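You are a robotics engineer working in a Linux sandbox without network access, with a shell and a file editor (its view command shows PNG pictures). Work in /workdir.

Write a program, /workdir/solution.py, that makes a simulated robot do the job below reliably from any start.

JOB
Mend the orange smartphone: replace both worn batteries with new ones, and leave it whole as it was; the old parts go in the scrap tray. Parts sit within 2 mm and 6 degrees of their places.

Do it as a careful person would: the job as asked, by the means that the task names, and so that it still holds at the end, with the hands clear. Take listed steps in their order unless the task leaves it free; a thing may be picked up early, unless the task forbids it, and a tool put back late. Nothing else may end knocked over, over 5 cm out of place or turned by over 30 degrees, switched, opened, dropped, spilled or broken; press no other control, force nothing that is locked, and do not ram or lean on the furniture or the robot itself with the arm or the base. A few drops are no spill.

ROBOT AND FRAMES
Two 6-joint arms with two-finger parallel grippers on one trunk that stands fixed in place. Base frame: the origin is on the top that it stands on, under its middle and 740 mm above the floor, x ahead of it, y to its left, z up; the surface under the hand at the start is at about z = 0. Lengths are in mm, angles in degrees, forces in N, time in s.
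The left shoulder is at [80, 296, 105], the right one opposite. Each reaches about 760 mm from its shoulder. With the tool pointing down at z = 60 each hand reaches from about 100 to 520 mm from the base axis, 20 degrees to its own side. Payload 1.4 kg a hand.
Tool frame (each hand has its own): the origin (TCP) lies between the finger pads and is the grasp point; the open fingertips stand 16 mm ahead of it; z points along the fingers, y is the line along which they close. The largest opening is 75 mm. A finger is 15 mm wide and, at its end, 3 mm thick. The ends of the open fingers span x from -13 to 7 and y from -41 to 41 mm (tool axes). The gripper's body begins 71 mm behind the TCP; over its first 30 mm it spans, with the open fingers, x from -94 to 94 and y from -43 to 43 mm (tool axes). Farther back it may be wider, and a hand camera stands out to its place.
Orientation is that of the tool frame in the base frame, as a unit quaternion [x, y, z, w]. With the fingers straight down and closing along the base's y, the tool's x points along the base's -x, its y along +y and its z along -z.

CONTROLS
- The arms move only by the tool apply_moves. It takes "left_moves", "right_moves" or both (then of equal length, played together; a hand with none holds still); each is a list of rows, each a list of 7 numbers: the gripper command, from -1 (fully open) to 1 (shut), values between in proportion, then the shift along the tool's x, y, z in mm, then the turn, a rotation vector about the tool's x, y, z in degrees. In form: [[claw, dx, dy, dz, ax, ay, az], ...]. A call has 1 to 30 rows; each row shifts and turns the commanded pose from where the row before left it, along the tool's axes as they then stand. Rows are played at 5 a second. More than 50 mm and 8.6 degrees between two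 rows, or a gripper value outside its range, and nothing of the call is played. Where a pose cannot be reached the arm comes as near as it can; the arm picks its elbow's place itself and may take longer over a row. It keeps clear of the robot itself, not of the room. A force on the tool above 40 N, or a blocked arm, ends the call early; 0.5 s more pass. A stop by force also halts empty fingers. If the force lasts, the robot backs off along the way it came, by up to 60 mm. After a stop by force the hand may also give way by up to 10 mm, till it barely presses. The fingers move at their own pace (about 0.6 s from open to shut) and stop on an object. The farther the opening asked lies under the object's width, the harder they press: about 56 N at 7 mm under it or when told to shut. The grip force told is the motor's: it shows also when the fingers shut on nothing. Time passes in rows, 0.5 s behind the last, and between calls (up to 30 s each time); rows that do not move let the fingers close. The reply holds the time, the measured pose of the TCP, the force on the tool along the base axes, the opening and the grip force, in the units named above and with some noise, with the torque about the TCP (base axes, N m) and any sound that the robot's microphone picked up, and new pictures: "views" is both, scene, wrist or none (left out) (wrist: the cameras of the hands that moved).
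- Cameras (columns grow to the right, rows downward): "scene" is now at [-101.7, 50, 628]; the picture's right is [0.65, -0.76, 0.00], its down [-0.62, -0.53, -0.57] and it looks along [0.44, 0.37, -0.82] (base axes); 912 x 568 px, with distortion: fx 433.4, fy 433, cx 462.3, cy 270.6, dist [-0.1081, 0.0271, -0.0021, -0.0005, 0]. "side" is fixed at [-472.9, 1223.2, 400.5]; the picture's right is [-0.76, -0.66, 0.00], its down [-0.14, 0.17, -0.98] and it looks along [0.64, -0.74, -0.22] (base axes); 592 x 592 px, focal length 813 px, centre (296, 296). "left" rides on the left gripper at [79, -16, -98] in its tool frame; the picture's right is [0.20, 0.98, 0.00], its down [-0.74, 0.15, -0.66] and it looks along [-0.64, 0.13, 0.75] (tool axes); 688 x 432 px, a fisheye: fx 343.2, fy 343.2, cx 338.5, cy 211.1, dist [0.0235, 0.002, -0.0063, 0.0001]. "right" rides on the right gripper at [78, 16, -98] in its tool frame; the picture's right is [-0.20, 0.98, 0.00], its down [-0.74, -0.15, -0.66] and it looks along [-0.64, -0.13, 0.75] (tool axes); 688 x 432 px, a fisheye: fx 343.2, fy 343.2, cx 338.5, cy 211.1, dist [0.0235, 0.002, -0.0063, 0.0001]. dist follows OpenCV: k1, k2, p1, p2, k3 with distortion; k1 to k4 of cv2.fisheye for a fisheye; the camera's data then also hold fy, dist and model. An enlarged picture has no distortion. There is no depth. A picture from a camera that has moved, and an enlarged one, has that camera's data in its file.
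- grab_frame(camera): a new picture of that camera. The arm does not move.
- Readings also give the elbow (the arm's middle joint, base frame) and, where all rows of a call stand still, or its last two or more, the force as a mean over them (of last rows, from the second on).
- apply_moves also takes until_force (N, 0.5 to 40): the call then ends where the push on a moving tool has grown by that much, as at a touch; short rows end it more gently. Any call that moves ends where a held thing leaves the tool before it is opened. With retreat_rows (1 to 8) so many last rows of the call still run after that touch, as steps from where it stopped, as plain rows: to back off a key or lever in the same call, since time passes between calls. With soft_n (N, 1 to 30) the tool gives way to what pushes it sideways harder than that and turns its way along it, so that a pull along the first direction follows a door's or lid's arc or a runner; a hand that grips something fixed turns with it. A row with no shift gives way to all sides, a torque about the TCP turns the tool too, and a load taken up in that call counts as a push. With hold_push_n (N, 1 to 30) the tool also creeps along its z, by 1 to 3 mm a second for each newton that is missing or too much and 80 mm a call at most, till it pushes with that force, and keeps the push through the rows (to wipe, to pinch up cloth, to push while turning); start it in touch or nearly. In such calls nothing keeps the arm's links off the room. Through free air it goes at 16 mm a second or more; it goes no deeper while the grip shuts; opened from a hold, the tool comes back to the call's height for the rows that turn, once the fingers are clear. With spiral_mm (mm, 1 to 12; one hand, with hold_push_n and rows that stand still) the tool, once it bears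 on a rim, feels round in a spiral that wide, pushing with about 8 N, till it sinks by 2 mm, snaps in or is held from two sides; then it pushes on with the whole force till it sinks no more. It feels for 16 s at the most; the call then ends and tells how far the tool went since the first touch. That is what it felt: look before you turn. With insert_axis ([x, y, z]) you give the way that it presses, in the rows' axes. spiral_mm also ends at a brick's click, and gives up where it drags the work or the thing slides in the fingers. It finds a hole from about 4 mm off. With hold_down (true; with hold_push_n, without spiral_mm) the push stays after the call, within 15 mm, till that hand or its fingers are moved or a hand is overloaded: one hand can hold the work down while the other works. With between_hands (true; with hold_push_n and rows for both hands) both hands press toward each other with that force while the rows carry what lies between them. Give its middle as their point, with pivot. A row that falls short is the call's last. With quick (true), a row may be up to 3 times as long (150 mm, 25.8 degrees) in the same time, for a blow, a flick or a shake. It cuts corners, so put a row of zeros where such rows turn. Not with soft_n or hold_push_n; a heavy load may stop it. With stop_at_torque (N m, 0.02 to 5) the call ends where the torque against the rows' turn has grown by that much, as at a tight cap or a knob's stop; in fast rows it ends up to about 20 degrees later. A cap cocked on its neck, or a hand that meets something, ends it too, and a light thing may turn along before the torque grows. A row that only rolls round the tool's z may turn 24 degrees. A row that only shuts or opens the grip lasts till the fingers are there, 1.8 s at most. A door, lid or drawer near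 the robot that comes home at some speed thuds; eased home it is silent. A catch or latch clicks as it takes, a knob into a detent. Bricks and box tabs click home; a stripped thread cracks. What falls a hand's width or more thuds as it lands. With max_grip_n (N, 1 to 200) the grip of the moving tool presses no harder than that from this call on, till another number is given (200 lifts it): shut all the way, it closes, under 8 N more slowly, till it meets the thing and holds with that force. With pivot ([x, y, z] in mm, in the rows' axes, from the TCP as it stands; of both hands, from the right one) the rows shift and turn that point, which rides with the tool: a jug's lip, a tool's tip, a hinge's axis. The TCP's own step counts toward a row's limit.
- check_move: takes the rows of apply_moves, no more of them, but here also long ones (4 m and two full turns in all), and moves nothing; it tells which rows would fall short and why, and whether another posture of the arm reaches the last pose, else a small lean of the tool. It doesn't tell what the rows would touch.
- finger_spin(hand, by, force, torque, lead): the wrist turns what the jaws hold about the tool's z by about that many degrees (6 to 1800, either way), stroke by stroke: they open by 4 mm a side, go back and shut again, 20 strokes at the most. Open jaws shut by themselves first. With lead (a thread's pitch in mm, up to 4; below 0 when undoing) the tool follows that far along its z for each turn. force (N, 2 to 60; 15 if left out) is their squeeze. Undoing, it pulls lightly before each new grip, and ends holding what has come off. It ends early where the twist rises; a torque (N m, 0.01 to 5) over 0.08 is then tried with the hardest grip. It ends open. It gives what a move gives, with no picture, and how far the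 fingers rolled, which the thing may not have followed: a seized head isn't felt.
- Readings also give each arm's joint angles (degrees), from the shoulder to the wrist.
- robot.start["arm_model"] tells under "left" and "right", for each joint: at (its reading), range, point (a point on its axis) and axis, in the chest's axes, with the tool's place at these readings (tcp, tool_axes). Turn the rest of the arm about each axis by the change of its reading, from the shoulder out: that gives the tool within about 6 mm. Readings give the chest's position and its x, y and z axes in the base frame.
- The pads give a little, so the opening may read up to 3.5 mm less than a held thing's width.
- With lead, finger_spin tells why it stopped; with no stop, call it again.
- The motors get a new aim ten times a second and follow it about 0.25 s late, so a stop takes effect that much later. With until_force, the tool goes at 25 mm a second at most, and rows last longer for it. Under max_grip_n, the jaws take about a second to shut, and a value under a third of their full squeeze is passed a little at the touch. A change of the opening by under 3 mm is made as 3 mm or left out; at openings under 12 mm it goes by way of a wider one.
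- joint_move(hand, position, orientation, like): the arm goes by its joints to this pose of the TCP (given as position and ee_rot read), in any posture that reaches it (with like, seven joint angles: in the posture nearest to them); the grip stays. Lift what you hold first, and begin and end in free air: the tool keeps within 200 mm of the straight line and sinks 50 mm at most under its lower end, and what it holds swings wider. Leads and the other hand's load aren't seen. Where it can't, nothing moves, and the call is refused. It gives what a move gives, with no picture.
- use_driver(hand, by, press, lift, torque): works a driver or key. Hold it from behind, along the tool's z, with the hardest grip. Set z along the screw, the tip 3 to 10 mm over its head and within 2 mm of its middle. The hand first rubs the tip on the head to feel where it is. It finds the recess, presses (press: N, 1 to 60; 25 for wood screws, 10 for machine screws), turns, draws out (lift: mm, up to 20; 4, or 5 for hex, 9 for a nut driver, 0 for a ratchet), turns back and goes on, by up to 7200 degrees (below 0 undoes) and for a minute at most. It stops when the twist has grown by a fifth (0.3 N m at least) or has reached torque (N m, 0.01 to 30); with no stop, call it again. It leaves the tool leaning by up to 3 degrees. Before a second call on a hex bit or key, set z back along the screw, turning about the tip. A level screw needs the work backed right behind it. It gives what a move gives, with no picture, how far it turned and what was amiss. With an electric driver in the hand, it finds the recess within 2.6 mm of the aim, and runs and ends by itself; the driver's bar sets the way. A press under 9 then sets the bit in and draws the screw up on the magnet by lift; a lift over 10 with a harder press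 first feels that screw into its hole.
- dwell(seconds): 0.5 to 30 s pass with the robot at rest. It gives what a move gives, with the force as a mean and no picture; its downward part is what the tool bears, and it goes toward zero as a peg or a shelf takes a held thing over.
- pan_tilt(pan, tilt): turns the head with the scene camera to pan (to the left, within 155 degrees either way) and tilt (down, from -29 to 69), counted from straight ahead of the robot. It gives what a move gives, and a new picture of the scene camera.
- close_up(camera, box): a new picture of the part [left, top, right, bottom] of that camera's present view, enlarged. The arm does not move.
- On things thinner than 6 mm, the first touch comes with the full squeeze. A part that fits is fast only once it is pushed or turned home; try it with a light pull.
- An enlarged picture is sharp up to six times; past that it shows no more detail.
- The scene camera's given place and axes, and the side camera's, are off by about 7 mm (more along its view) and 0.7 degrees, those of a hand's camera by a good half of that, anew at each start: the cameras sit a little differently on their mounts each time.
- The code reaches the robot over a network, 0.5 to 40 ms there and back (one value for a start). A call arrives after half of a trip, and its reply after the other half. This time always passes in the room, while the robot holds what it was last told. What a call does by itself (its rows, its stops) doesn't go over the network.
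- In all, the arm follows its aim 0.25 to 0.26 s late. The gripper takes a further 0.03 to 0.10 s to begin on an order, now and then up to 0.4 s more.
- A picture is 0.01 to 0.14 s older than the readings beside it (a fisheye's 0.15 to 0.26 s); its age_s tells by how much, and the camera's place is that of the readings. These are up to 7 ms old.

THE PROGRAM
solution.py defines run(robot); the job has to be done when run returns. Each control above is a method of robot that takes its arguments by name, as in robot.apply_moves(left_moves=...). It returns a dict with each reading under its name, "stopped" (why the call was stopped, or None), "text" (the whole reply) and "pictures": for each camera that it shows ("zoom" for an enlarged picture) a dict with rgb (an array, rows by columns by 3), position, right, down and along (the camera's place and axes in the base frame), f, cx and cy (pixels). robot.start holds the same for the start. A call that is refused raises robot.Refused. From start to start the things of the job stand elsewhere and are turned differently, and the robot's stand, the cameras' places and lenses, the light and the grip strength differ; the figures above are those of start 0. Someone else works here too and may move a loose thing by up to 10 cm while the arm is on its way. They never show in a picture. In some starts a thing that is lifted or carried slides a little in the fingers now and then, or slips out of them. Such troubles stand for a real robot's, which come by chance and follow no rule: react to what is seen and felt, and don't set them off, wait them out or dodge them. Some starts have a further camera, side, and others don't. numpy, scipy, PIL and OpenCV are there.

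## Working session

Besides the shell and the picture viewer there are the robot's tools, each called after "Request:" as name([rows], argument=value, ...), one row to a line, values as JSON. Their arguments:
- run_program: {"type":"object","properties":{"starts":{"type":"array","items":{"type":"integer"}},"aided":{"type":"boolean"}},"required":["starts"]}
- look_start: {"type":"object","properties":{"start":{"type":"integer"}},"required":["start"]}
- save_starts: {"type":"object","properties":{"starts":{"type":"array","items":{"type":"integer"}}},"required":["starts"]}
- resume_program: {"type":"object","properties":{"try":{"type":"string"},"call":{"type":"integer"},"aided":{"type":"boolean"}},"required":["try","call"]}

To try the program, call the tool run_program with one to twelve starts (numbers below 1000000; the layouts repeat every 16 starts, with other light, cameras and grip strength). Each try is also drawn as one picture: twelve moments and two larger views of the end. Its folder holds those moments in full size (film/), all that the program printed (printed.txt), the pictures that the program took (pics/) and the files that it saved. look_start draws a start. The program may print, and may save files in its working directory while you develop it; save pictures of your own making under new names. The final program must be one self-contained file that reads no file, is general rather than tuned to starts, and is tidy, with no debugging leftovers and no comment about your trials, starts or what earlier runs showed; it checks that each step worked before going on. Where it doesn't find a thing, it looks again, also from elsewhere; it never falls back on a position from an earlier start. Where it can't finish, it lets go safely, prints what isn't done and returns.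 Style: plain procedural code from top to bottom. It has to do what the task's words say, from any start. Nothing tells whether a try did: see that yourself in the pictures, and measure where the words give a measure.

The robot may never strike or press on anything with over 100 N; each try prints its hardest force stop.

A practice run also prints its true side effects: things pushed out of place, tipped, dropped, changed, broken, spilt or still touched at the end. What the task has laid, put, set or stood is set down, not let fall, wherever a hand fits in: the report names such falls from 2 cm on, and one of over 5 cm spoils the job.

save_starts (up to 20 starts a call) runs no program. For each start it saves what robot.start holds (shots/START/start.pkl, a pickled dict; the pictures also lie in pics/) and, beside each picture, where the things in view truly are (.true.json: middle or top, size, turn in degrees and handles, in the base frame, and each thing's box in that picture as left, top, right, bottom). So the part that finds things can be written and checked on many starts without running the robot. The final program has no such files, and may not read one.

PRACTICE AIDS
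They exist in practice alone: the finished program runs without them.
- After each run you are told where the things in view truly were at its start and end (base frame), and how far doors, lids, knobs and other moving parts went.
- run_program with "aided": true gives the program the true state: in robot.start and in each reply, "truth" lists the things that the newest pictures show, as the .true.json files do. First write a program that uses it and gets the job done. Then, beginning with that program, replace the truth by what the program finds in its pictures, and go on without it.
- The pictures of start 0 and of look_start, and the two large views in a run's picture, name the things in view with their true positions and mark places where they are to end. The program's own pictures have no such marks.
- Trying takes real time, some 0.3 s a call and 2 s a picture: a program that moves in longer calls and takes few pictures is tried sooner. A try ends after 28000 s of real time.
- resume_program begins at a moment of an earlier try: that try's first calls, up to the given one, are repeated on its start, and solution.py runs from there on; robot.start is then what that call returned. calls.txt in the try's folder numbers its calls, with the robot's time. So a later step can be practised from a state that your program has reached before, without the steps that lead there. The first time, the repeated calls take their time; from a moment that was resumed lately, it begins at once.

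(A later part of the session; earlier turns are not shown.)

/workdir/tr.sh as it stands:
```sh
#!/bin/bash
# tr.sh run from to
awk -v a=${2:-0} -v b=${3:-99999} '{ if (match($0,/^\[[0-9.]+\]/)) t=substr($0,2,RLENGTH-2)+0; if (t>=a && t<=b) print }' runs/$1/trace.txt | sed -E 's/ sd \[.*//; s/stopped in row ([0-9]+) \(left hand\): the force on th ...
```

View /workdir/runs/021_start11/film.png

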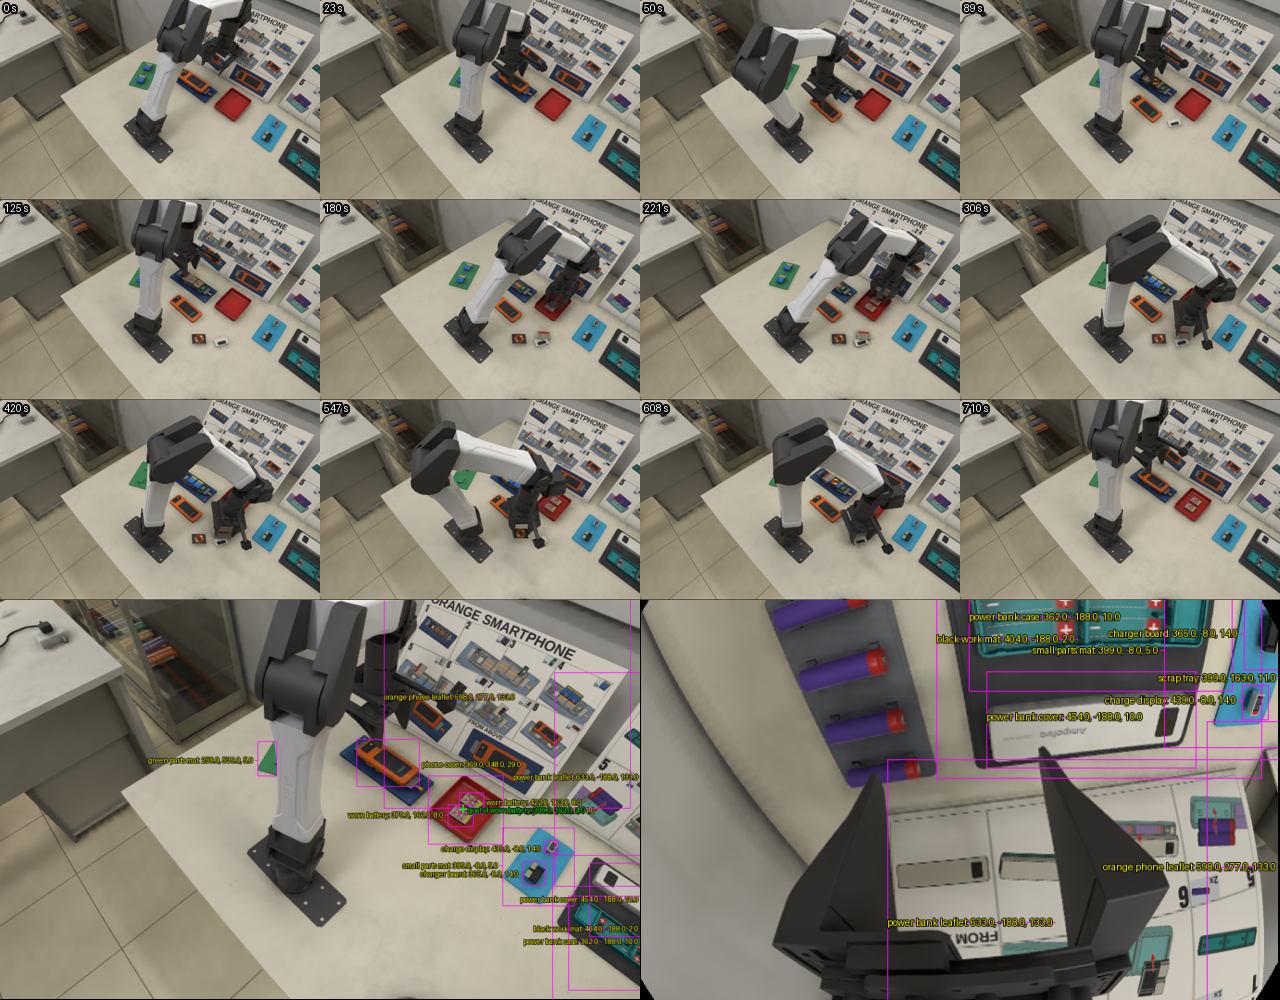

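```bash
cd /workdir && ./tr.sh 021_start11 300 480 | grep -v "^[a-z]" | grep -v "plate pic" | sed -E 's/ F \[[^]]*\]//' | cut -c1-170
```

```text
[300.9] move 12 {} w 45.4 hand [-103.11 -235.89 48.11 0.56 -0.4 -50.43] err [1.51 2.57 0.11 0.32 -0.59 -0.2] 
[301.9] part shield pic 58 prior agreed 0.79 [-104.84 -238.73 11.74 0.82 0.62 -49.89] in hand [0.75 -2.38 -36.26 -0.04 1.08 0.54]
[301.9] part shield pic 58 match agreed 0.8 [-104.87 -238.77 11.83 0.78 0.64 -49.89] in hand [0.75 -2.43 -36.17 -0.09 1.08 0.54]
[301.9] part shield pic 58 match agreed 0.23 [-119.46 -222.15 13.31 0.06 -0.38 -51.14] in hand [-21.34 -3.08 -34.61 -0.3 -0.13 -0.7]
[301.9] part shield pic 58 match agreed 0.23 [-92.33 -253.19 11.09 0.02 0.4 -49.99] in hand [19.86 -1.96 -36.97 -0.65 0.55 0.44]
[303.0] move 1 {'max_grip_n': 22} w 60.3 hand [-103.9 -236.85 48.01 0.39 -0.4 -50.44] err [-0.1 -0.1 0. -0. -0. -0.] 
[305.5] move 10 {uf8} w 60.3 hand [-104.97 -240.22 16.93 0.51 0.76 -49.81] err [-0.16 -1.38 1.1 -0.18 0.21 0.08] 
[306.6] part shield pic 59 prior agreed 0.73 [-104.03 -237.65 12.13 0.6 0.71 -51.2] in hand [-1.28 2.36 -4.83 0.1 -0.01 -1.39]
[306.6] part shield pic 59 match agreed 0.74 [-104.01 -237.62 12.07 0.64 0.7 -51.19] in hand [-1.29 2.4 -4.89 0.14 0. -1.38]
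[306.6] steer 0 [1.35 -2.35 0.89 -0.14 -0. 1.38]
[308.4] move 6 {uf8} w 60.3 hand [-102.64 -238.1 16.52 0.81 0.53 -50.89] err [1.33 -0.46 0.45 0.07 -0.23 0.29] 
[309.4] part shield pic 60 prior agreed 0.74 [-103.8 -237.41 11.77 0.69 0.56 -51.25] in hand [-1.28 -0.44 -4.66 -0.11 -0.02 -0.32]
[309.4] part shield pic 60 match agreed 0.73 [-103.78 -237.39 11.74 0.67 0.55 -51.26] in hand [-1.29 -0.41 -4.69 -0.12 -0.03 -0.33]
[309.4] steer 1 [1.28 0.44 0.66 0.11 0.02 0.32]
[311.6] move 8 {uf8} w 60.3 hand [-103.61 -237.31 7.12 0.81 0.69 -51.04] err [-0.19 0.34 0.15 0.16 0.06 0.21] 
[312.7] part shield pic 61 prior agreed 0.72 [-103.98 -237.67 11.99 0.65 0.62 -51.73] in hand [-0.03 -0.48 4.97 -0.1 -0.13 -0.69]
[312.7] part shield pic 61 match agreed 0.72 [-103.96 -237.65 11.95 0.63 0.61 -51.75] in hand [-0.04 -0.46 4.93 -0.12 -0.15 -0.72]
[312.7] steer 0 [0.02 0.49 -0.17 0.1 0.13 0.69]
[314.3] move 1 {'max_grip_n': 22} w 47.7 hand [-104.26 -236.63 6.52 0.73 0.78 -51.4] err [-0.63 0.7 -0.5 -0.03 0.11 -0.36] 
[314.3] GRIPPED shield [-103.98 -237.67 11.99 0.65 0.62 -51.73] seat (0, 27, 30.6) grip [-0.03 -0.48 4.97 -0.1 -0.13 -0.69] 47.7
[316.6] move 9 {} w 47.7 hand [-104.98 -235.38 19.33 0.81 1.2 -51.39] err [-0.69 1.27 -3.19 0.26 0.33 0.01] 
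[318.0] move 4 {} w 47.7 hand [-104.97 -235.78 48.03 0.81 1.2 -51.39] err [0. -0.4 0.03 -0. -0. -0.] 
[319.0] part shield pic 62 prior agreed 0.72 [-104.68 -236.42 54.39 0.46 2.57 -55.24] in hand [0.73 -0.05 6.28 -0.83 1.03 -3.87]
[319.0] part shield pic 62 match agreed 0.72 [-104.57 -236.46 54.31 -0.41 1.59 -57.36] in hand [0.84 0.01 6.2 -1.14 -0.19 -5.98]
[322.3] move 13 {} w 47.7 hand [-1.4 23.59 51.21 0.62 -1.21 3.39] err [-0.87 -3.48 3.21 -0.2 -0.18 -0.48] 
[323.3] part shield pic 63 prior agreed 0.78 [-1.07 24.5 57.85 -0.88 0.27 -0.97] in hand [0.79 -0.16 6.48 -1.27 1.44 -4.56]
[323.3] part shield pic 63 match agreed 0.78 [-1.07 24.5 57.84 -0.88 0.27 -0.97] in hand [0.79 -0.16 6.47 -1.27 1.44 -4.56]
[325.6] move 8 {uf8} w 47.7 hand [1.31 28.02 31.74 1.37 -1.63 4.66] err [1.97 0.72 1.64 0.1 -0.19 0.1] 
[326.6] part shield pic 64 prior agreed 0.76 [1.91 27.97 38.34 0.04 -0.11 0.15] in hand [0.79 -0.14 6.44 -1.31 1.61 -4.56]
[326.6] part shield pic 64 match agreed 0.76 [1.91 27.98 38.33 0.05 -0.11 0.15] in hand [0.79 -0.13 6.44 -1.31 1.61 -4.56]
[326.6] steer 0 [2.04 0.86 1.66 0.04 -0.11 0.15]
[328.7] move 7 {uf8} w 47.7 hand [-0.77 27.77 30.08 1.43 -1.8 5.03] err [-0.13 0.55 -0.07 0.11 -0.2 0.47] 
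[329.7] part shield pic 65 prior agreed 0.77 [0.23 27.43 36.19 0.06 -0.05 0.42] in hand [0.8 -0.14 6.43 -1.28 1.75 -4.49]
[329.7] part shield pic 65 match agreed 0.77 [0.23 27.43 36.19 0.06 -0.05 0.42] in hand [0.8 -0.13 6.43 -1.28 1.75 -4.48]
[329.7] steer 1 [0.26 0.4 -0.42 0.07 -0.05 0.42]
[332.0] move 8 {uf8} w 47.7 hand [1.22 28.28 28.24 1.27 -1.87 4.41] err [1.78 0.85 5.09 -0.01 -0.12 -0.07] 
[333.0] part shield pic 66 prior agreed 0.78 [1.55 28.11 35.25 0.33 -0.02 0.18] in hand [0.77 -0.2 6.51 -1.04 1.85 -4.31]
[333.0] part shield pic 66 match agreed 0.78 [1.55 28.11 35.25 0.33 -0.02 0.18] in hand [0.77 -0.2 6.51 -1.04 1.85 -4.31]
[333.0] MISS shield [1.55 1.11 4.65 0.33 -0.02 0.18]
[334.3] move 3 {} w 47.7 hand [-1.07 27.93 29.43 1.28 -1.31 4.48] err [-2.06 -0.43 -7.3 -0.09 0.57 0.01] 
[336.2] move 7 {uf8} w 47.7 hand [0.27 28.1 32.03 1.37 -2.2 4.23] err [1.04 0.57 1.95 0.34 -0.35 -0.08] 
[337.2] part shield pic 67 prior agreed 0.78 [0.73 27.8 38.3 0.43 -0.17 0.06] in hand [0.77 -0.19 6.5 -1.01 1.98 -4.2]
[337.2] part shield pic 67 match agreed 0.78 [0.73 27.81 38.28 0.44 -0.17 0.06] in hand [0.77 -0.19 6.48 -1. 1.98 -4.2]
[337.2] steer 0 [0.87 0.82 1.65 0.42 -0.2 0.05]
[339.3] move 7 {uf8} w 47.7 hand [-0.77 27.41 29.58 1.19 -2.25 4.08] err [-0.48 -0.13 -0.5 0.19 -0.27 -0.11] 
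[340.3] part shield pic 68 prior agreed 0.78 [-0.35 27.37 35.94 0.06 -0.09 -0.09] in hand [0.77 -0.19 6.49 -1.05 2.13 -4.12]
[340.3] part shield pic 68 match agreed 0.78 [-0.35 27.37 35.94 0.05 -0.09 -0.09] in hand [0.77 -0.19 6.49 -1.06 2.13 -4.12]
[340.3] steer 1 [-0.34 0.38 -0.65 0.05 -0.1 -0.09]
[342.6] move 8 {uf8} w 47.7 hand [-0.87 27.39 28.23 0.94 -2.23 4.12] err [-0.21 0. 5.14 -0.11 -0.1 -0.01] 
[343.6] part shield pic 69 prior agreed 0.79 [-0.38 27.03 34.8 -0.28 0.05 0.17] in hand [0.76 -0.18 6.51 -1.17 2.28 -4.01]
[343.6] part shield pic 69 match agreed 0.79 [-0.38 27.02 34.81 -0.27 0.05 0.17] in hand [0.76 -0.18 6.52 -1.17 2.28 -4.01]
[343.6] MISS shield [-0.38 0.03 4.2 -0.28 0.05 0.17]
[344.7] move 2 {} w 47.7 hand [-2.61 26.42 30.27 0.57 -1.74 4.19] err [-1.73 -0.79 -6. -0.33 0.48 0.] 
[346.7] move 7 {uf8} w 47.7 hand [1.86 28.29 32.37 1.07 -2.54 4.1] err [2.4 0.95 2.3 -0.1 -0.26 0.09] 
[347.7] part shield pic 70 prior agreed 0.79 [2.19 28.03 38.63 -0.13 -0.01 0.17] in hand [0.76 -0.18 6.52 -1.19 2.44 -3.92]
[347.7] part shield pic 70 match agreed 0.79 [2.19 28.04 38.62 -0.13 -0.01 0.17] in hand [0.76 -0.17 6.51 -1.18 2.44 -3.92]
[347.7] steer 0 [2.34 0.9 1.92 -0.12 0. 0.17]
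[349.8] move 7 {uf8} w 47.7 hand [-1.21 27.28 28.29 0.98 -2.36 3.93] err [-0.71 0.03 -1.77 -0.21 0.08 0.01] 
[350.8] part shield pic 71 prior agreed 0.79 [-0.43 26.82 34.84 -0.28 0.25 0.13] in hand [0.77 -0.22 6.58 -1.26 2.59 -3.81]
[350.8] part shield pic 71 match agreed 0.79 [-0.43 26.82 34.85 -0.28 0.25 0.13] in hand [0.77 -0.22 6.58 -1.25 2.59 -3.81]
[350.8] steer 1 [-0.55 -0.22 -1.73 -0.26 0.27 0.13]
[352.9] move 7 {uf8} w 47.7 hand [-0.74 27.03 31.24 1.4 -2.73 3.86] err [-0.09 -0.21 1.24 0.14 -0.14 0.05] 
[353.9] part shield pic 72 prior agreed 0.79 [-0.49 26.69 37.72 0.14 -0.02 0.17] in hand [0.76 -0.22 6.57 -1.22 2.75 -3.7]
[353.9] part shield pic 72 match agreed 0.79 [-0.49 26.69 37.72 0.15 -0.02 0.17] in hand [0.76 -0.22 6.57 -1.22 2.75 -3.7]
[353.9] steer 2 [-0.45 -0.24 1.15 0.15 -0.02 0.17]
[356.0] move 7 {uf8} w 47.7 hand [-0.63 27.21 27.73 1.29 -2.85 3.63] err [-0. -0.01 4.73 0.07 -0.1 -0.07] 
[357.0] part shield pic 73 prior agreed 0.8 [-0.12 27.1 34.64 -0.01 0.09 0.06] in hand [0.76 -0.22 6.61 -1.36 2.92 -3.58]
[357.0] part shield pic 73 match agreed 0.8 [-0.13 27.1 34.63 -0. 0.09 0.06] in hand [0.76 -0.22 6.6 -1.36 2.92 -3.58]
[357.0] MISS shield [-0.12 0.1 4.04 -0.01 0.09 0.06]
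[358.3] move 3 {} w 47.7 hand [-2.07 26.77 30. 1.27 -2.43 3.64] err [-1.51 -0.63 -6. -0.09 0.4 0.01] 
[360.2] move 7 {uf8} w 47.7 hand [1.53 28.65 32.01 1.53 -3.31 3.71] err [2.01 1.25 2.04 0.16 -0.4 0.13] 
[361.2] part shield pic 74 prior agreed 0.8 [2.08 27.93 38.61 0.08 -0.12 0.18] in hand [0.76 -0.23 6.63 -1.42 3.09 -3.47]
[361.2] part shield pic 74 match agreed 0.8 [2.07 27.93 38.6 0.09 -0.12 0.18] in hand [0.76 -0.22 6.62 -1.41 3.09 -3.47]
[361.2] steer 0 [2.25 0.85 1.87 0.08 -0.12 0.18]
[363.3] move 7 {uf8} w 47.7 hand [0.03 28.05 29.26 1.5 -3.05 3.66] err [0.47 0.68 -0.69 0.07 0.04 0.18] 
[364.4] part shield pic 75 prior agreed 0.81 [0.34 27.6 35.94 0. 0.19 0.34] in hand [0.76 -0.25 6.65 -1.45 3.27 -3.35]
[364.4] part shield pic 75 match agreed 0.8 [0.33 27.59 35.94 0. 0.19 0.34] in hand [0.76 -0.25 6.66 -1.45 3.27 -3.35]
[364.4] steer 1 [0.31 0.56 -0.69 0.03 0.2 0.33]
[366.6] move 8 {uf8} w 47.7 hand [-0.82 26.96 28.16 1.47 -3.24 3.28] err [-0.55 -0.62 5.24 0.02 0.04 -0.07] 
[367.6] part shield pic 76 prior agreed 0.82 [-0.54 27.07 34.62 -0.09 0.24 0.17] in hand [0.76 -0.29 6.72 -1.53 3.46 -3.22]
[367.6] part shield pic 76 match agreed 0.82 [-0.54 27.07 34.62 -0.09 0.24 0.17] in hand [0.76 -0.29 6.72 -1.53 3.46 -3.22]
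[367.6] MISS shield [-0.54 0.07 4.02 -0.09 0.24 0.17]
[368.9] move 3 {} w 47.7 hand [-2.25 26.32 29.47 1.28 -2.73 3.39] err [-1.33 -1.15 -6.4 -0.17 0.48 0.01] 
[370.9] move 7 {uf8} w 47.7 hand [1.04 28.81 31.09 1.63 -4.02 3.14] err [1.45 1.33 1.23 0.1 -0.56 -0.09] 
[371.9] part shield pic 77 prior agreed 0.82 [1.39 27.59 38.01 0.04 -0.33 -0.07] in hand [0.8 -0.43 6.92 -1.68 3.67 -3.08]
[371.9] part shield pic 77 match agreed 0.83 [1.38 27.61 37.99 0.05 -0.34 -0.07] in hand [0.79 -0.41 6.9 -1.67 3.67 -3.08]
[371.9] steer 0 [1.54 0.57 1.28 0.03 -0.34 -0.06]
[374.0] move 7 {uf8} w 47.7 hand [-0.6 27.33 30.36 1.62 -3.77 2.94] err [-0.23 -0.25 0.69 -0.04 -0.1 -0.15] 
[375.0] part shield pic 78 prior agreed 0.85 [-0.05 27.02 37.5 -0.22 0.12 -0.02] in hand [0.84 -0.53 7.07 -1.81 3.9 -2.92]
[375.0] part shield pic 78 match agreed 0.85 [-0.05 27.04 37.47 -0.2 0.12 -0.02] in hand [0.83 -0.52 7.05 -1.79 3.89 -2.92]
[375.0] steer 1 [-0. 0.02 0.9 -0.21 0.13 -0.01]
[377.3] move 8 {uf8} w 47.7 hand [-0.1 28.25 27.61 1.68 -4.01 2.99] err [0.33 0.52 5.1 -0.13 -0.11 0.06] 
[378.3] part shield pic 79 prior agreed 0.88 [0.24 26.99 35.03 -0.12 0.07 0.28] in hand [0.84 -0.62 7.21 -1.78 4.11 -2.69]
[378.3] MISS shield [0.24 -0.01 4.43 -0.12 0.07 0.28]
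[379.6] move 3 {} w 47.7 hand [-2.12 25.99 28.4 1.5 -3.55 2.82] err [-2.04 -1.75 -7.4 -0.16 0.48 -0.16] 
[381.3] move 6 {uf8} w 47.7 hand [1.69 29.11 31.71 1.92 -4.6 2.73] err [2.08 1.23 2.34 0.14 -0.48 0.04] 
[382.4] part shield pic 80 prior agreed 0.88 [2.04 27.8 38.79 0.12 -0.23 0.21] in hand [0.85 -0.7 7.3 -1.84 4.37 -2.52]
[382.4] steer 0 [2.26 0.79 2. 0.12 -0.23 0.21]
[384.4] move 7 {uf8} w 47.7 hand [-1.73 27.1 28.86 1.87 -4.2 2.57] err [-1.43 -0.77 -0.41 0.03 0.17 0.06] 
[385.4] part shield pic 81 prior agreed 0.88 [-1.26 26.62 35.87 -0.11 0.43 0.23] in hand [0.84 -0.71 7.33 -1.89 4.62 -2.33]
[385.4] steer 1 [-1.39 -0.36 -0.61 -0.08 0.44 0.22]
[387.5] move 7 {uf8} w 47.7 hand [-0.34 28.37 29.02 1.8 -4.51 2.39] err [0.43 0.57 -0.22 -0.09 0.12 0.06] 
[388.5] part shield pic 82 prior agreed 0.89 [-0.39 27.41 36.8 -0.12 0.42 0.22] in hand [0.85 -0.77 7.43 -1.99 4.88 -2.14]
[388.5] steer 2 [-0.42 0.42 0.22 -0.08 0.43 0.22]
[390.8] move 8 {uf8} w 47.7 hand [0.3 28.4 27.06 2.14 -5.18 2.11] err [0.71 0.23 4.91 0.15 -0.3 -0.03] 
[391.8] part shield pic 83 prior agreed 0.9 [0.56 27.8 34.56 0.42 -0.09 0.35] in hand [0.81 -0.69 7.31 -1.74 5.12 -1.91]
[391.8] MISS shield [0.56 0.8 3.96 0.42 -0.09 0.35]
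[393.1] move 3 {} w 47.7 hand [-1.02 28.06 29.22 2. -4.72 2.24] err [-1.44 -0.65 -6.01 -0.17 0.48 0.01] 
[393.1] SETBACK the shield does not go in
[394.4] move 3 {} w 47.7 hand [-1.82 28.1 46.42 1.83 -4.4 2.33] err [-0.79 0.05 -1.58 -0.17 0.32 0.08] 
[397.7] move 14 {} w 47.7 hand [-102.34 -235.36 47.32 0.06 -5.75 -40.65] err [1.57 0.9 -0.68 0.19 -0.33 -0.16] 
[399.6] move 6 {uf8} w 47.7 hand [-104.03 -237.8 18.03 -0.21 -6.01 -40.14] err [-0.18 -1.48 2.96 -0.17 -0.45 0.33] 
[402.1] move 13 {uf4} TOUCH@10 w 47.7 hand [-104.25 -237.27 9.43 -0.13 -5.92 -40.14] err [-0.21 0.53 9.4 0.11 0.05 0.01] 
[403.4] move 13 {uf4} TOUCH@4 w 47.7 hand [-104.28 -236.94 9.43 -0.04 -5.84 -40.14] err [-0.01 0.33 18. 0.11 0.05 0.01] 
[403.4] DOWN shield height 8.35371746688381 at [257.62 108.97 8.4]
[404.4] move 1 {'max_grip_n': 22} w 59.6 hand [-103.98 -236.74 9.53 -0.04 -5.84 -40.04] err [0.3 0.2 0.1 -0. 0. 0.1] 
[405.9] move 5 {} w 59.6 hand [-104.81 -235.7 21.02 0.04 -5.42 -40.04] err [-0.8 1.06 -2.51 0.22 0.35 0.01] 
[407.0] part shield pic 84 prior agreed 0.74 [-103.37 -237.48 12. 0.91 0.97 -47.27] in hand [1.41 -0.37 -9.17 -1.65 6.04 -7.14]
[407.0] part shield pic 84 match agreed 0.74 [-103.48 -237.57 12.25 0.67 1.07 -47.28] in hand [1.41 -0.51 -8.91 -1.91 6.05 -7.14]
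[408.4] move 4 {} w 59.6 hand [-105.45 -236.33 48.02 0.03 -5.59 -40.14] err [-0.46 -0.32 0.02 -0.06 -0.15 -0.] 
[409.3] move 2 {} w 59.6 hand [-104.05 -237.53 49.91 0.07 -0.6 -47.29] err [-0.69 -0.03 1.91 -0.18 -0.56 -0.02] 
[410.4] part shield pic 85 prior agreed 0.79 [-103.93 -236.93 12.05 0.77 0.46 -45.9] in hand [-0.81 0. -37.86 0.21 1.21 1.38]
[410.4] part shield pic 85 match agreed 0.79 [-103.91 -236.91 11.99 0.79 0.44 -45.91] in hand [-0.81 0.03 -37.91 0.24 1.2 1.38]
[410.4] part shield pic 85 match agreed 0.24 [-119.18 -222.13 13.72 0.17 -0.11 -46.64] in hand [-22.01 -1.15 -35.99 -0.1 0.47 0.65]
[410.4] part shield pic 85 match agreed 0.23 [-89.92 -250.92 11.24 0.09 0.31 -46.16] in hand [18.97 0.8 -38.84 -0.34 0.81 1.13]
[411.2] move 1 {'max_grip_n': 22} w 59.6 hand [-103.75 -237.42 49.91 0.08 -0.6 -47.29] err [0. 0. 0. 0. -0. -0.] 
[414.0] move 11 {uf8} w 59.6 hand [-103.23 -238.33 16.82 0.21 0.73 -46.15] err [0.6 -1.21 0.78 -0.39 0.47 -0.25] 
[415.0] part shield pic 86 prior agreed 0.74 [-103.76 -236.87 13. 0.44 0.78 -47.32] in hand [-1.44 0.7 -3.84 0.2 0.13 -1.17]
[415.0] part shield pic 86 match agreed 0.73 [-103.74 -236.84 12.94 0.44 0.76 -47.33] in hand [-1.45 0.74 -3.9 0.21 0.12 -1.17]
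[415.0] steer 0 [1.45 -0.66 -0.15 -0.2 -0.13 1.17]
[417.0] move 7 {uf8} w 59.6 hand [-103. -236.94 8.92 0.56 0.58 -47.13] err [0.8 -0.15 0.72 0.03 -0.23 0.19] 
[418.1] part shield pic 87 prior agreed 0.72 [-103.28 -236.5 12.91 0.56 0.67 -47.87] in hand [-0.57 0.12 3.98 -0.03 0.08 -0.75]
[418.1] part shield pic 87 match agreed 0.72 [-103.26 -236.46 12.86 0.57 0.67 -47.87] in hand [-0.58 0.16 3.93 -0.02 0.08 -0.74]
[418.1] steer 0 [0.58 -0.11 0.82 0.03 -0.08 0.75]
[420.3] move 8 {uf8} w 59.6 hand [-103.54 -236.39 7.33 0.57 1.08 -47.74] err [-0.34 0.23 -0.78 0.18 0.36 0.13] 
[421.3] part shield pic 88 prior agreed 0.72 [-103.36 -236.47 12.72 0.39 0.68 -48.] in hand [0.05 -0.05 5.59 0.05 -0.32 -0.25]
[421.3] part shield pic 88 match agreed 0.72 [-103.35 -236.44 12.68 0.39 0.65 -48.02] in hand [0.04 -0.01 5.55 0.05 -0.34 -0.27]
[421.3] steer 1 [-0.08 0.04 -0.79 -0.05 0.32 0.25]
[424.0] move 10 {uf8} w 59.6 hand [-102.84 -235.82 8.22 0.59 0.59 -48.36] err [0.59 0.55 0.3 0.13 -0.16 -0.37] 
[425.0] part shield pic 89 prior agreed 0.72 [-103.34 -236.53 12.57 0.6 0.61 -47.87] in hand [0.14 -0.83 4.36 -0.01 0.02 0.49]
[425.0] part shield pic 89 match agreed 0.72 [-103.32 -236.51 12.54 0.55 0.6 -47.88] in hand [0.13 -0.79 4.33 -0.04 0. 0.48]
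[425.0] steer 2 [-0.13 0.83 0.44 0.01 -0.02 -0.49]
[426.4] move 1 {'max_grip_n': 22} w 47.9 hand [-103.07 -235.2 7.42 0.67 0.67 -48.36] err [-0.21 0.63 -0.8 0.11 0.04 0.] 
[426.4] GRIPPED shield [-103.34 -236.53 12.57 0.6 0.61 -47.87] seat (0, 27, 30.6) grip [0.14 -0.83 4.36 -0.01 0.02 0.49] 47.9
[428.6] move 8 {} w 47.9 hand [-105.52 -233.84 21.03 0.58 1.09 -48.36] err [-2.41 1.43 -2.39 0.09 0.4 0.] 
[429.9] move 4 {} w 47.9 hand [-105.31 -234.4 47.93 0.66 1.17 -48.57] err [0.19 -0.57 -0.07 0.11 0.04 -0.21] 
[430.9] part shield pic 90 prior agreed 0.24 [-105.31 -235.09 56.1 0.41 1.43 -48.32] in hand [0.39 -1.12 8.28 -0.22 0.08 0.03]
[430.9] part shield pic 90 match agreed 0.77 [-103.02 -233.63 54.56 -0.1 2.59 -55.89] in hand [0.86 1.55 6.76 -1.03 0.89 -7.55]
[434.2] move 13 {} w 47.7 hand [-1.84 21.54 50.9 0.84 -1.01 7.22] err [-1.4 -3.9 2.9 -0.19 -0.12 -0.33] 
[435.2] part shield pic 91 prior agreed 0.74 [-0.05 23.47 53.51 -3.27 -0.4 0.22] in hand [0.82 2.14 3.3 -4.14 0.97 -6.78]
[435.2] part shield pic 91 match agreed 0.74 [-0.04 23.44 53.55 -3.33 -0.4 0.21] in hand [0.83 2.12 3.35 -4.2 0.97 -6.79]
[437.3] move 7 {uf8} w 47.7 hand [1.03 26.98 34.54 3.87 -1.36 7.15] err [1.6 1.92 1.4 -0.26 -0.42 0.35] 
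[438.3] part shield pic 92 prior agreed 0.75 [1.58 29.46 38.68 -0.55 -0.46 0.77] in hand [0.84 2.04 3.48 -4.41 1.06 -6.6]
[438.3] part shield pic 92 match agreed 0.75 [1.58 29.47 38.67 -0.54 -0.46 0.77] in hand [0.84 2.05 3.47 -4.4 1.06 -6.6]
[438.3] steer 0 [1.95 2.37 1.88 -0.58 -0.33 0.82]
[440.4] move 7 {uf8} w 47.7 hand [-0.83 25.28 32.45 4.41 -1.21 6.84] err [-0.28 0.13 -0.51 0. -0.16 0.23] 
[441.4] part shield pic 93 prior agreed 0.75 [0.1 26.39 36.06 -0.03 -0.08 0.17] in hand [0.84 1.98 3.55 -4.45 1.17 -6.5]
[441.4] part shield pic 93 match agreed 0.75 [0.1 26.4 36.04 -0.02 -0.08 0.17] in hand [0.84 2. 3.53 -4.44 1.17 -6.5]
[441.4] steer 1 [0.03 -0.66 -0.49 -0.04 -0.06 0.17]
[443.5] move 7 {uf8} w 47.7 hand [0.09 25.12 30.34 4.42 -1.4 6.42] err [0.61 0.1 4.46 -0.03 -0.22 -0.09] 
[444.6] part shield pic 94 prior agreed 0.75 [0.48 26.6 34.41 0.16 -0.16 0.15] in hand [0.83 1.91 3.67 -4.3 1.24 -6.31]
[444.6] part shield pic 94 match agreed 0.75 [0.48 26.61 34.4 0.17 -0.16 0.15] in hand [0.83 1.92 3.66 -4.29 1.24 -6.31]
[444.6] MISS shield [0.48 -0.4 3.81 0.16 -0.16 0.15]
[445.8] move 3 {} w 47.7 hand [-0.84 24.88 31.78 4.45 -1.08 6.55] err [-0.79 -0. -6.8 -0.01 0.32 0.1] 
[447.6] move 6 {uf8} w 47.7 hand [-0.23 25.12 35.18 4.53 -1.16 5.98] err [0.42 -0.04 2.4 0.23 0.11 -0.32] 
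[448.6] part shield pic 95 prior agreed 0.76 [0.49 26.84 38.68 0.2 0.14 -0.16] in hand [0.82 1.93 3.62 -4.21 1.34 -6.17]
[448.6] part shield pic 95 match agreed 0.76 [0.48 26.85 38.67 0.22 0.14 -0.17] in hand [0.82 1.94 3.61 -4.2 1.34 -6.17]
[448.6] steer 0 [0.51 -0.05 2.07 0.21 0.11 -0.18]
[450.5] move 6 {uf8} w 47.7 hand [-0.41 25.5 32.5 4.34 -1.46 6.08] err [-0.03 0.28 -0.32 0.14 -0.11 -0.09] 
[451.5] part shield pic 96 prior agreed 0.76 [0.12 27.17 35.95 0.23 0.03 0.] in hand [0.81 1.98 3.54 -4.17 1.45 -6.06]
[451.5] part shield pic 96 match agreed 0.76 [0.12 27.18 35.95 0.24 0.03 0.] in hand [0.81 1.98 3.53 -4.16 1.45 -6.06]
[451.5] steer 1 [0.12 0.13 -0.67 0.23 0. -0.]
[453.8] move 8 {uf8} w 47.7 hand [-0.41 25.46 30.85 4.24 -1.76 6.05] err [0.07 0.18 4.94 0.08 -0.31 -0.01] 
[454.8] part shield pic 97 prior agreed 0.76 [-0.07 27.5 34.85 0.09 -0.22 0.12] in hand [0.79 1.93 3.63 -4.18 1.54 -5.89]
[454.8] part shield pic 97 match agreed 0.76 [-0.07 27.5 34.85 0.1 -0.22 0.12] in hand [0.79 1.94 3.63 -4.17 1.54 -5.89]
[454.8] MISS shield [-0.07 0.5 4.25 0.09 -0.22 0.12]
[456.1] move 3 {} w 47.7 hand [-2.59 25.29 32.37 4.17 -1.19 6.02] err [-2.06 -0.43 -6.7 -0.1 0.56 0.02] 
[458.0] move 7 {uf8} w 47.7 hand [0.69 25.59 35.17 4.17 -1.52 6.09] err [1.2 0.28 2.35 -0.01 0.02 0.21] 
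[459.0] part shield pic 98 prior agreed 0.77 [1.14 27.65 38.82 0.03 0.07 0.49] in hand [0.78 1.97 3.56 -4.18 1.65 -5.76]
[459.0] part shield pic 98 match agreed 0.77 [1.14 27.64 38.82 0.03 0.07 0.49] in hand [0.78 1.96 3.56 -4.18 1.65 -5.75]
[459.0] steer 0 [1.28 0.68 2.13 0.05 0.1 0.48]
[461.1] move 7 {uf8} w 47.7 hand [-1.1 25.36 31.9 3.98 -1.65 5.59] err [-1.02 -0.07 -0.99 -0.2 0.01 -0.17] 
[462.1] part shield pic 99 prior agreed 0.77 [-0.67 26.75 35.51 -0.14 0.13 -0.13] in hand [0.78 1.96 3.55 -4.13 1.76 -5.62]
[462.1] part shield pic 99 match agreed 0.77 [-0.67 26.76 35.5 -0.14 0.13 -0.13] in hand [0.77 1.96 3.54 -4.13 1.76 -5.62]
[462.1] steer 1 [-0.74 -0.26 -1.04 -0.13 0.14 -0.14]
[464.2] move 7 {uf8} w 47.6 hand [1.16 25.35 30.72 4.32 -2.12 5.73] err [1.89 0.14 4.82 0.19 -0.35 0.1] 
[465.2] part shield pic 100 prior agreed 0.77 [1.39 26.86 35.03 0.62 -0.28 0.44] in hand [0.73 1.77 3.77 -3.59 1.81 -5.37]
[465.2] part shield pic 100 match agreed 0.77 [1.39 26.86 35.03 0.63 -0.28 0.44] in hand [0.73 1.78 3.77 -3.59 1.81 -5.37]
[465.2] MISS shield [1.39 -0.14 4.43 0.62 -0.28 0.44]
[466.3] move 2 {} w 47.6 hand [-1.24 24.45 32.71 3.87 -1.62 5.89] err [-2.23 -0.8 -6.4 -0.35 0.47 0.09] 
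[468.1] move 6 {uf8} w 47.6 hand [1.45 26.71 35.12 3.81 -2.18 5.4] err [2.23 1.57 2.41 0.23 -0.37 0.02] 
[469.1] part shield pic 101 prior agreed 0.77 [2.24 28.33 38.57 0.42 -0.2 0.01] in hand [0.73 1.77 3.78 -3.53 1.93 -5.25]
[469.1] part shield pic 101 match agreed 0.77 [2.24 28.35 38.55 0.43 -0.2 0.01] in hand [0.73 1.78 3.75 -3.52 1.93 -5.25]
[469.1] steer 0 [2.44 1.26 1.8 0.4 -0.24 0.01]
[471.2] move 7 {uf8} w 47.6 hand [-0.51 25.86 33.46 3.79 -2. 5.09] err [-0.05 0.45 0.76 0.26 -0.05 -0.15] 
[472.2] part shield pic 102 prior agreed 0.78 [-0.11 27.43 37.39 0.23 0.1 0.04] in hand [0.73 1.75 3.8 -3.52 2.07 -5.13]
[472.2] part shield pic 102 match agreed 0.78 [-0.11 27.44 37.38 0.23 0.1 0.04] in hand [0.73 1.76 3.78 -3.52 2.07 -5.13]
[472.2] steer 1 [-0.04 0.5 0.76 0.23 0.08 0.02]
[474.5] move 8 {uf8} w 47.6 hand [0.12 25.67 28.67 3.68 -2.23 5.16] err [0.6 0.07 2.99 0.15 -0.16 0.02] 
[475.5] part shield pic 103 prior agreed 0.79 [0.49 26.92 33. 1.78 -0.27 0.78] in hand [0.68 1.44 4.23 -1.89 1.96 -4.43]
[475.5] part shield pic 103 match agreed 0.79 [0.49 26.92 32.99 1.79 -0.27 0.78] in hand [0.68 1.44 4.23 -1.88 1.96 -4.43]
[475.5] MISS shield [0.49 -0.08 2.4 1.78 -0.27 0.78]
[476.9] move 1 {'max_grip_n': 22} w 55.6 hand [-1.5 24.85 25.76 3.58 -2.21 5.19] err [-1.62 -0.82 -2.9 -0.08 0.08 0.] 
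[478.4] move 5 {} w 55.6 hand [-1.88 24.78 35.95 3.41 -1.56 5.2] err [-0.38 -0.05 -3.8 -0.18 0.64 0.02] 
[479.5] part shield pic 104 prior agreed 1.0 [0.02 26.52 32.47 -1.11 0.84 6.63] in hand [2.07 1.2 -3.21 -4.37 2.56 1.43]
[479.5] MISS shield [0.02 -0.48 1.87 -1.11 0.84 6.63]
[479.5] MISS shield [0.02 -0.48 1.87 -1.11 0.84 6.63]
[479.5] MISS shield [0.02 -0.48 1.87 -1.11 0.84 6.63]
[479.5] SETBACK the shield is not home
```

```bash
cd /workdir && ./tr.sh 021_start11 578 625 | grep -v "^[a-z]" | sed -E 's/ F \[[^]]*\]//' | cut -c1-170;  echo; ./tr.sh 021_start2 165 200 | grep -v "^[a-z]" | sed -E 's/ F \[[^]]*\]//' | cut -c1-170
```

```text
[578.0] move 2 {} w 0.0 hand [-0.04 -12.42 44.01 -0.47 -0.2 -0.15] err [1.15 1.52 -3.99 0.43 0.89 0.01] 
[579.1] move 1 {'max_grip_n': 22} w 75.0 hand [0.31 -11.4 44.61 -0.06 -0.11 -0.15] err [0.38 1.01 0.59 0.41 0.08 0.01] 
[580.1] plate pic 127 0.73 jump [-0.05 1.36 -0.22 -0.14 -0. 0.24]
[580.1] part coil pic 127 prior agreed 0.95 [-0.05 -11. 30.37 0.28 -0.15 0.07] in hand [-0.41 -0.92 -14.02 0.48 -0.03 -0.02]
[580.1] MISS coil [-0.05 0. -0.23 0.28 -0.15 0.07]
[582.6] move 9 {} w 75.0 hand [-87.89 -180.85 48.88 -0.17 -0.25 -30.72] err [1.1 0.83 0.88 -0.24 -0.18 -0.19] 
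[583.6] part speaker pic 128 prior agreed 0.0 [-88.96 -181.72 8.43 0. 0. -30.53] in hand [-0.68 -1.22 -40.35 0.1 0.28 0.19]
[583.6] LOST speaker
[585.7] move 7 {} w 75.0 hand [-89.14 -181.75 97.48 0.22 0.16 -30.61] err [-1.28 -0.86 -2.52 0.49 0.27 0.11] 
[586.4] move 1 {'max_grip_n': 22} w 75.0 hand [-89.02 -181.78 97.48 0.14 0.08 -30.61] err [0.12 -0.03 0. -0.1 -0.06 -0.] 
[590.2] move 16 {} w 75.0 hand [-124.02 -158.11 133.36 1.2 -1.44 -120.55] err [3.62 0.48 3.36 -0.05 -0.58 0.23] 
[591.2] part speaker pic 129 prior agreed 0.0 [-80.37 -186.84 11.4 0. 0. 1.58] in hand [3.12 48.94 -123.18 -1.18 1.46 122.14]
[591.2] part speaker pic 129 match agreed 1.0 [-132.52 -239.64 6.51 0.59 -0.24 -33.34] in hand [75.12 30.77 -127.25 -0.87 1.37 87.21]
[597.0] move 18 {} w 75.0 hand [-134.56 -239.72 48.78 -0.05 0.38 -33.59] err [-2.04 -0.03 0.78 0.07 0.37 -0.24] 
[598.1] part speaker pic 130 prior agreed 1.0 [-131.73 -239.12 8.98 -0.73 0.28 -33.06] in hand [2.1 2.24 -39.89 -0.71 -0.24 0.52]
[599.5] move 1 {'max_grip_n': 22} w 60.1 hand [-134.83 -239.81 48.78 0.03 0.3 -33.59] err [-0.3 0.1 -0.1 -0. 0. -0.] 
[602.2] move 11 {uf8} w 60.1 hand [-132.9 -240.11 11.99 -0.78 -0.04 -33.19] err [-1.23 -0.99 -0.99 -0.15 -0.28 -0.12] 
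[603.2] part speaker pic 131 prior agreed 1.0 [-130.94 -238.48 9.09 -0.93 0.32 -32.85] in hand [0.73 2.47 -2.77 -0.24 0.29 0.34]
[603.2] steer 0 [-0.76 -2.47 -1.24 0.24 -0.29 -0.34]
[605.2] move 7 {uf8} w 60.1 hand [-130.97 -238.32 5.49 -0.78 0.45 -32.78] err [0.02 0.23 1.2 0.19 0.08 0.07] 
[606.3] part speaker pic 132 prior agreed 1.0 [-130.77 -238.57 8.95 -0.89 0.34 -32.86] in hand [0.32 -0.01 3.56 -0.08 -0.14 -0.08]
[606.3] steer 0 [-0.33 0.01 1.24 0.08 0.14 0.08]
[608.5] move 8 {uf8} w 60.1 hand [-130.37 -238.4 3.89 -0.77 0.46 -32.78] err [0.54 0.14 -0.26 0.15 0.07 0.08] 
[609.5] part speaker pic 133 prior agreed 1.0 [-130.68 -238.49 9.09 -0.91 0.34 -32.84] in hand [-0.23 -0.31 5.29 -0.1 -0.15 -0.06]
[609.5] steer 1 [0.22 0.32 -0.49 0.1 0.15 0.06]
[610.9] move 1 {'max_grip_n': 22} w 47.6 hand [-130.82 -238.07 3.5 -1.02 0.53 -32.83] err [-0.44 0.34 -0.29 -0.21 0.15 -0.06] 
[610.9] GRIPPED speaker [-130.68 -238.49 9.09 -0.91 0.34 -32.84] seat (0, -47, 30.6) grip [-0.23 -0.31 5.29 -0.1 -0.15 -0.06] 47.6
[613.1] move 8 {} w 47.6 hand [-132.6 -237.38 17.6 -0.95 0.78 -32.83] err [-1.76 0.74 -1.9 0.14 0.21 -0.] 
[614.4] move 4 {} w 47.6 hand [-131.35 -237.14 48.5 -0.94 0.94 -32.67] err [1.26 0.21 0.5 0.05 0.16 0.15] 
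[615.5] part speaker pic 134 prior agreed 1.0 [-132.16 -238.19 54.13 -0.95 0.71 -32.85] in hand [-0.05 -0.76 5.72 -0.04 -0.16 -0.02]
[618.3] move 11 {} w 47.6 hand [-1.04 -44.62 48.48 -0.09 -0.16 0.09] err [-1.03 1.65 0.48 -0.14 -0.32 0.06] 
[619.3] plate pic 135 0.76 jump [-0.56 -1.43 0.27 0.12 0.08 -0.33]
[619.3] part speaker pic 135 prior agreed 1.0 [-1.62 -46.85 54.5 -0.05 -0.25 -0.08] in hand [-0.05 -0.79 5.76 -0.08 -0.17 -0.]
[621.5] move 8 {uf8} w 47.6 hand [1.94 -47.87 32.25 0.02 0.07 -0.24] err [1.86 -1.71 1.4 -0.06 -0.09 -0.24] 
[622.6] plate pic 136 0.66 jump [0.16 0.65 -0.07 0.03 0.05 0.21]
[622.6] part speaker pic 136 prior agreed 1.0 [2.15 -48.1 37.94 -0.03 -0.04 -0.03] in hand [-0.05 -0.79 5.76 -0.07 -0.16 0.]
[622.6] steer 0 [2.15 -1.1 1.34 -0.03 -0.04 -0.03]
[624.4] move 6 {uf8} w 47.6 hand [-0.99 -47.12 28.98 -0.04 0.37 -0.03] err [-1.05 -0.89 -1.86 -0.11 0.21 -0.02] 

[166.2] move 8 {uf8} w 44.5 hand [0.61 -22.97 27.45 -1.3 -0.15 -0.11] err [0.34 -0.08 1.67 -0.09 -0.05 -0.03] 
[167.2] plate pic 28 0.52 jump [-0.1 0.33 -0.39 -0.04 0.1 0.06]
[167.2] part worn battery pic 28 prior agreed 0.91 [0.17 -26.38 29.08 -1.26 -0.3 -0.23] in hand [-0.36 -3.79 1.93 0.08 -0.08 -0.18]
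[167.2] steer 1 [0.35 -0.21 1.07 -0.08 0.08 0.18]
[169.4] move 8 {uf8} w 44.5 hand [1.44 -22.59 26.86 -1.34 -0.21 -0.05] err [1.11 -0.14 0.87 -0.07 0.09 0.18] 
[170.4] plate pic 29 0.55 jump [0.19 -0.49 0.18 0. -0.09 -0.01]
[170.4] part worn battery pic 29 prior agreed 0.89 [0.16 -26.45 28.98 -1.22 -0.13 -0.12] in hand [-1.38 -3.52 1.87 0.11 0.18 -0.06]
[170.4] steer 2 [1.38 -0.49 1.13 -0.11 -0.18 0.06]
[172.6] move 8 {uf8} w 44.8 hand [-0.54 -23.93 26.84 -1.49 -0.14 -0.06] err [-1.27 -1.19 0.94 -0.27 -0. 0.06] 
[173.6] plate pic 30 0.55 jump [-0.08 0.33 0.25 0.01 0.05 0.04]
[173.6] part worn battery pic 30 prior agreed 0.92 [0.17 -26.5 29.07 -1.05 -0.35 -0.16] in hand [0.82 -2.95 1.91 0.43 -0.26 -0.15]
[173.6] steer 3 [-0.83 -1.07 1.08 -0.43 0.26 0.15]
[175.9] move 8 {uf8} w 44.5 hand [0.48 -22.69 25.38 -0.92 -0.33 -0.03] err [0.59 0.2 -0.62 0.14 0.02 0.14] 
[176.9] plate pic 31 0.52 jump [0.04 0.54 -0.23 -0.02 0.03 0.05]
[176.9] part worn battery pic 31 prior agreed 0.91 [0.2 -26.43 29.2 -1.35 -0.37 -0.26] in hand [-0.28 -4.34 3.98 -0.41 -0.07 -0.29]
[176.9] steer 4 [0.26 0.37 -0.95 0.41 0.07 0.29]
[177.9] move 1 {'max_grip_n': 22} w 43.1 hand [0.21 -22.47 25.05 -0.94 -0.3 -0.14] err [-0.3 -0.3 -0.1 -0. -0. -0.16] 
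[179.2] move 1 {'max_grip_n': 22} w 46.5 hand [1.99 -21.23 24.95 -0.77 -0.78 0.18] err [1.84 1.14 -0.1 0.15 -0.49 0.33] 
[179.2] SETBACK the grip on the worn battery is not right
[180.3] move 3 {} w 44.8 hand [-1.25 -22.88 40.75 -1.11 0.35 0.02] err [-3.32 -1.48 -7.25 -0.29 1.14 -0.18] 
[181.0] move 1 {} w 44.8 hand [-1.71 -22.13 47.75 -1.2 0.42 0.18] err [-0.42 0.78 -0.25 -0.08 0.08 0.16] 
[181.8] move 1 {} w 44.8 hand [1.76 -24.9 55.14 0.13 -0.35 -0.48] err [1.64 1.45 0.94 0.11 -0.36 -0.22] 
[182.8] plate pic 32 0.65 jump [-0.16 0.7 -0.85 0.05 -0.15 0.2]
[182.8] part worn battery pic 32 prior agreed 0.92 [0.13 -26.31 28.72 -0.87 0.14 -0.1] in hand [-1.6 -1.83 -25.45 -0.97 0.56 0.34]
[183.6] move 1 {'max_grip_n': 22} w 44.8 hand [1.56 -24.53 54.19 0.1 -0.42 -0.44] err [0. 0. 0. 0. 0. -0.] 
[185.7] move 8 {uf8} w 44.8 hand [1.52 -23.72 34.29 -0.23 -0.43 -0.2] err [1.29 -1.54 1.63 0.62 -0.61 -0.09] 
[186.7] plate pic 33 0.57 jump [-0.02 -1. 0.3 0.03 0.04 -0.28]
[186.7] part worn battery pic 33 prior agreed 0.92 [0.12 -26.17 28.55 -1. 0.27 0.13] in hand [-1.43 -1.41 -6.04 -0.72 0.58 0.61]
[186.7] steer 0 [1.39 -2.68 2.07 0.72 -0.58 -0.61]
[188.7] move 7 {uf8} w 44.8 hand [-1.19 -21.47 26.79 -1.03 0.24 0.26] err [-1.25 0.82 1.31 -0.04 -0.03 0.13] 
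[189.8] plate pic 34 0.53 jump [0.34 -0.28 0.06 -0.05 0.01 0.04]
[189.8] part worn battery pic 34 prior agreed 0.92 [0.16 -26.31 29.01 -1.25 -0.34 -0.26] in hand [1.1 -4.92 2.07 -0.17 -0.58 -0.4]
[189.8] steer 0 [-1.15 0.91 0.95 0.17 0.58 0.4]
[192.2] move 9 {uf8} w 44.8 hand [-0.75 -21.25 25.36 -1.16 -0.16 0.14] err [-0.5 0.82 -0.57 0.11 0.18 0.4] 
[193.2] plate pic 35 0.53 jump [0.17 0.22 0.12 0.01 0.02 -0.06]
[193.2] part worn battery pic 35 prior agreed 0.92 [-0.05 -26.47 29.33 -1.42 -0.78 -0.13] in hand [0.55 -5.53 3.84 -0.27 -0.64 -0.22]
[193.2] steer 1 [-0.61 1.54 -0.81 0.27 0.64 0.22]
[195.6] move 9 {uf8} w 44.8 hand [1.3 -22.43 26.59 -1.45 -0.95 -0.39] err [1.3 0.05 0.36 -0.04 -0.17 -0.26] 
[196.7] plate pic 36 0.52 jump [-0.42 -0.05 0.17 -0. 0.04 0.01]
[196.7] part worn battery pic 36 prior agreed 0.9 [-0.08 -26.34 29.08 -1.31 -0.09 0.26] in hand [-0.9 -3.9 2.23 0.14 0.82 0.65]
[196.7] steer 2 [0.98 -0.12 0.77 -0.14 -0.82 -0.65]
[197.9] move 1 {'max_grip_n': 22} w 39.2 hand [0.45 -22.82 26.66 -1.46 -0.75 -0.46] err [-0.45 -0.3 -0.1 0.01 0.16 -0.09] 
[197.9] GRIPPED worn battery [-0.08 -26.34 29.08 -1.31 -0.09 0.26] seat (0, -26, 29) grip [-0.9 -3.9 2.23 0.14 0.82 0.65] 39.2
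```

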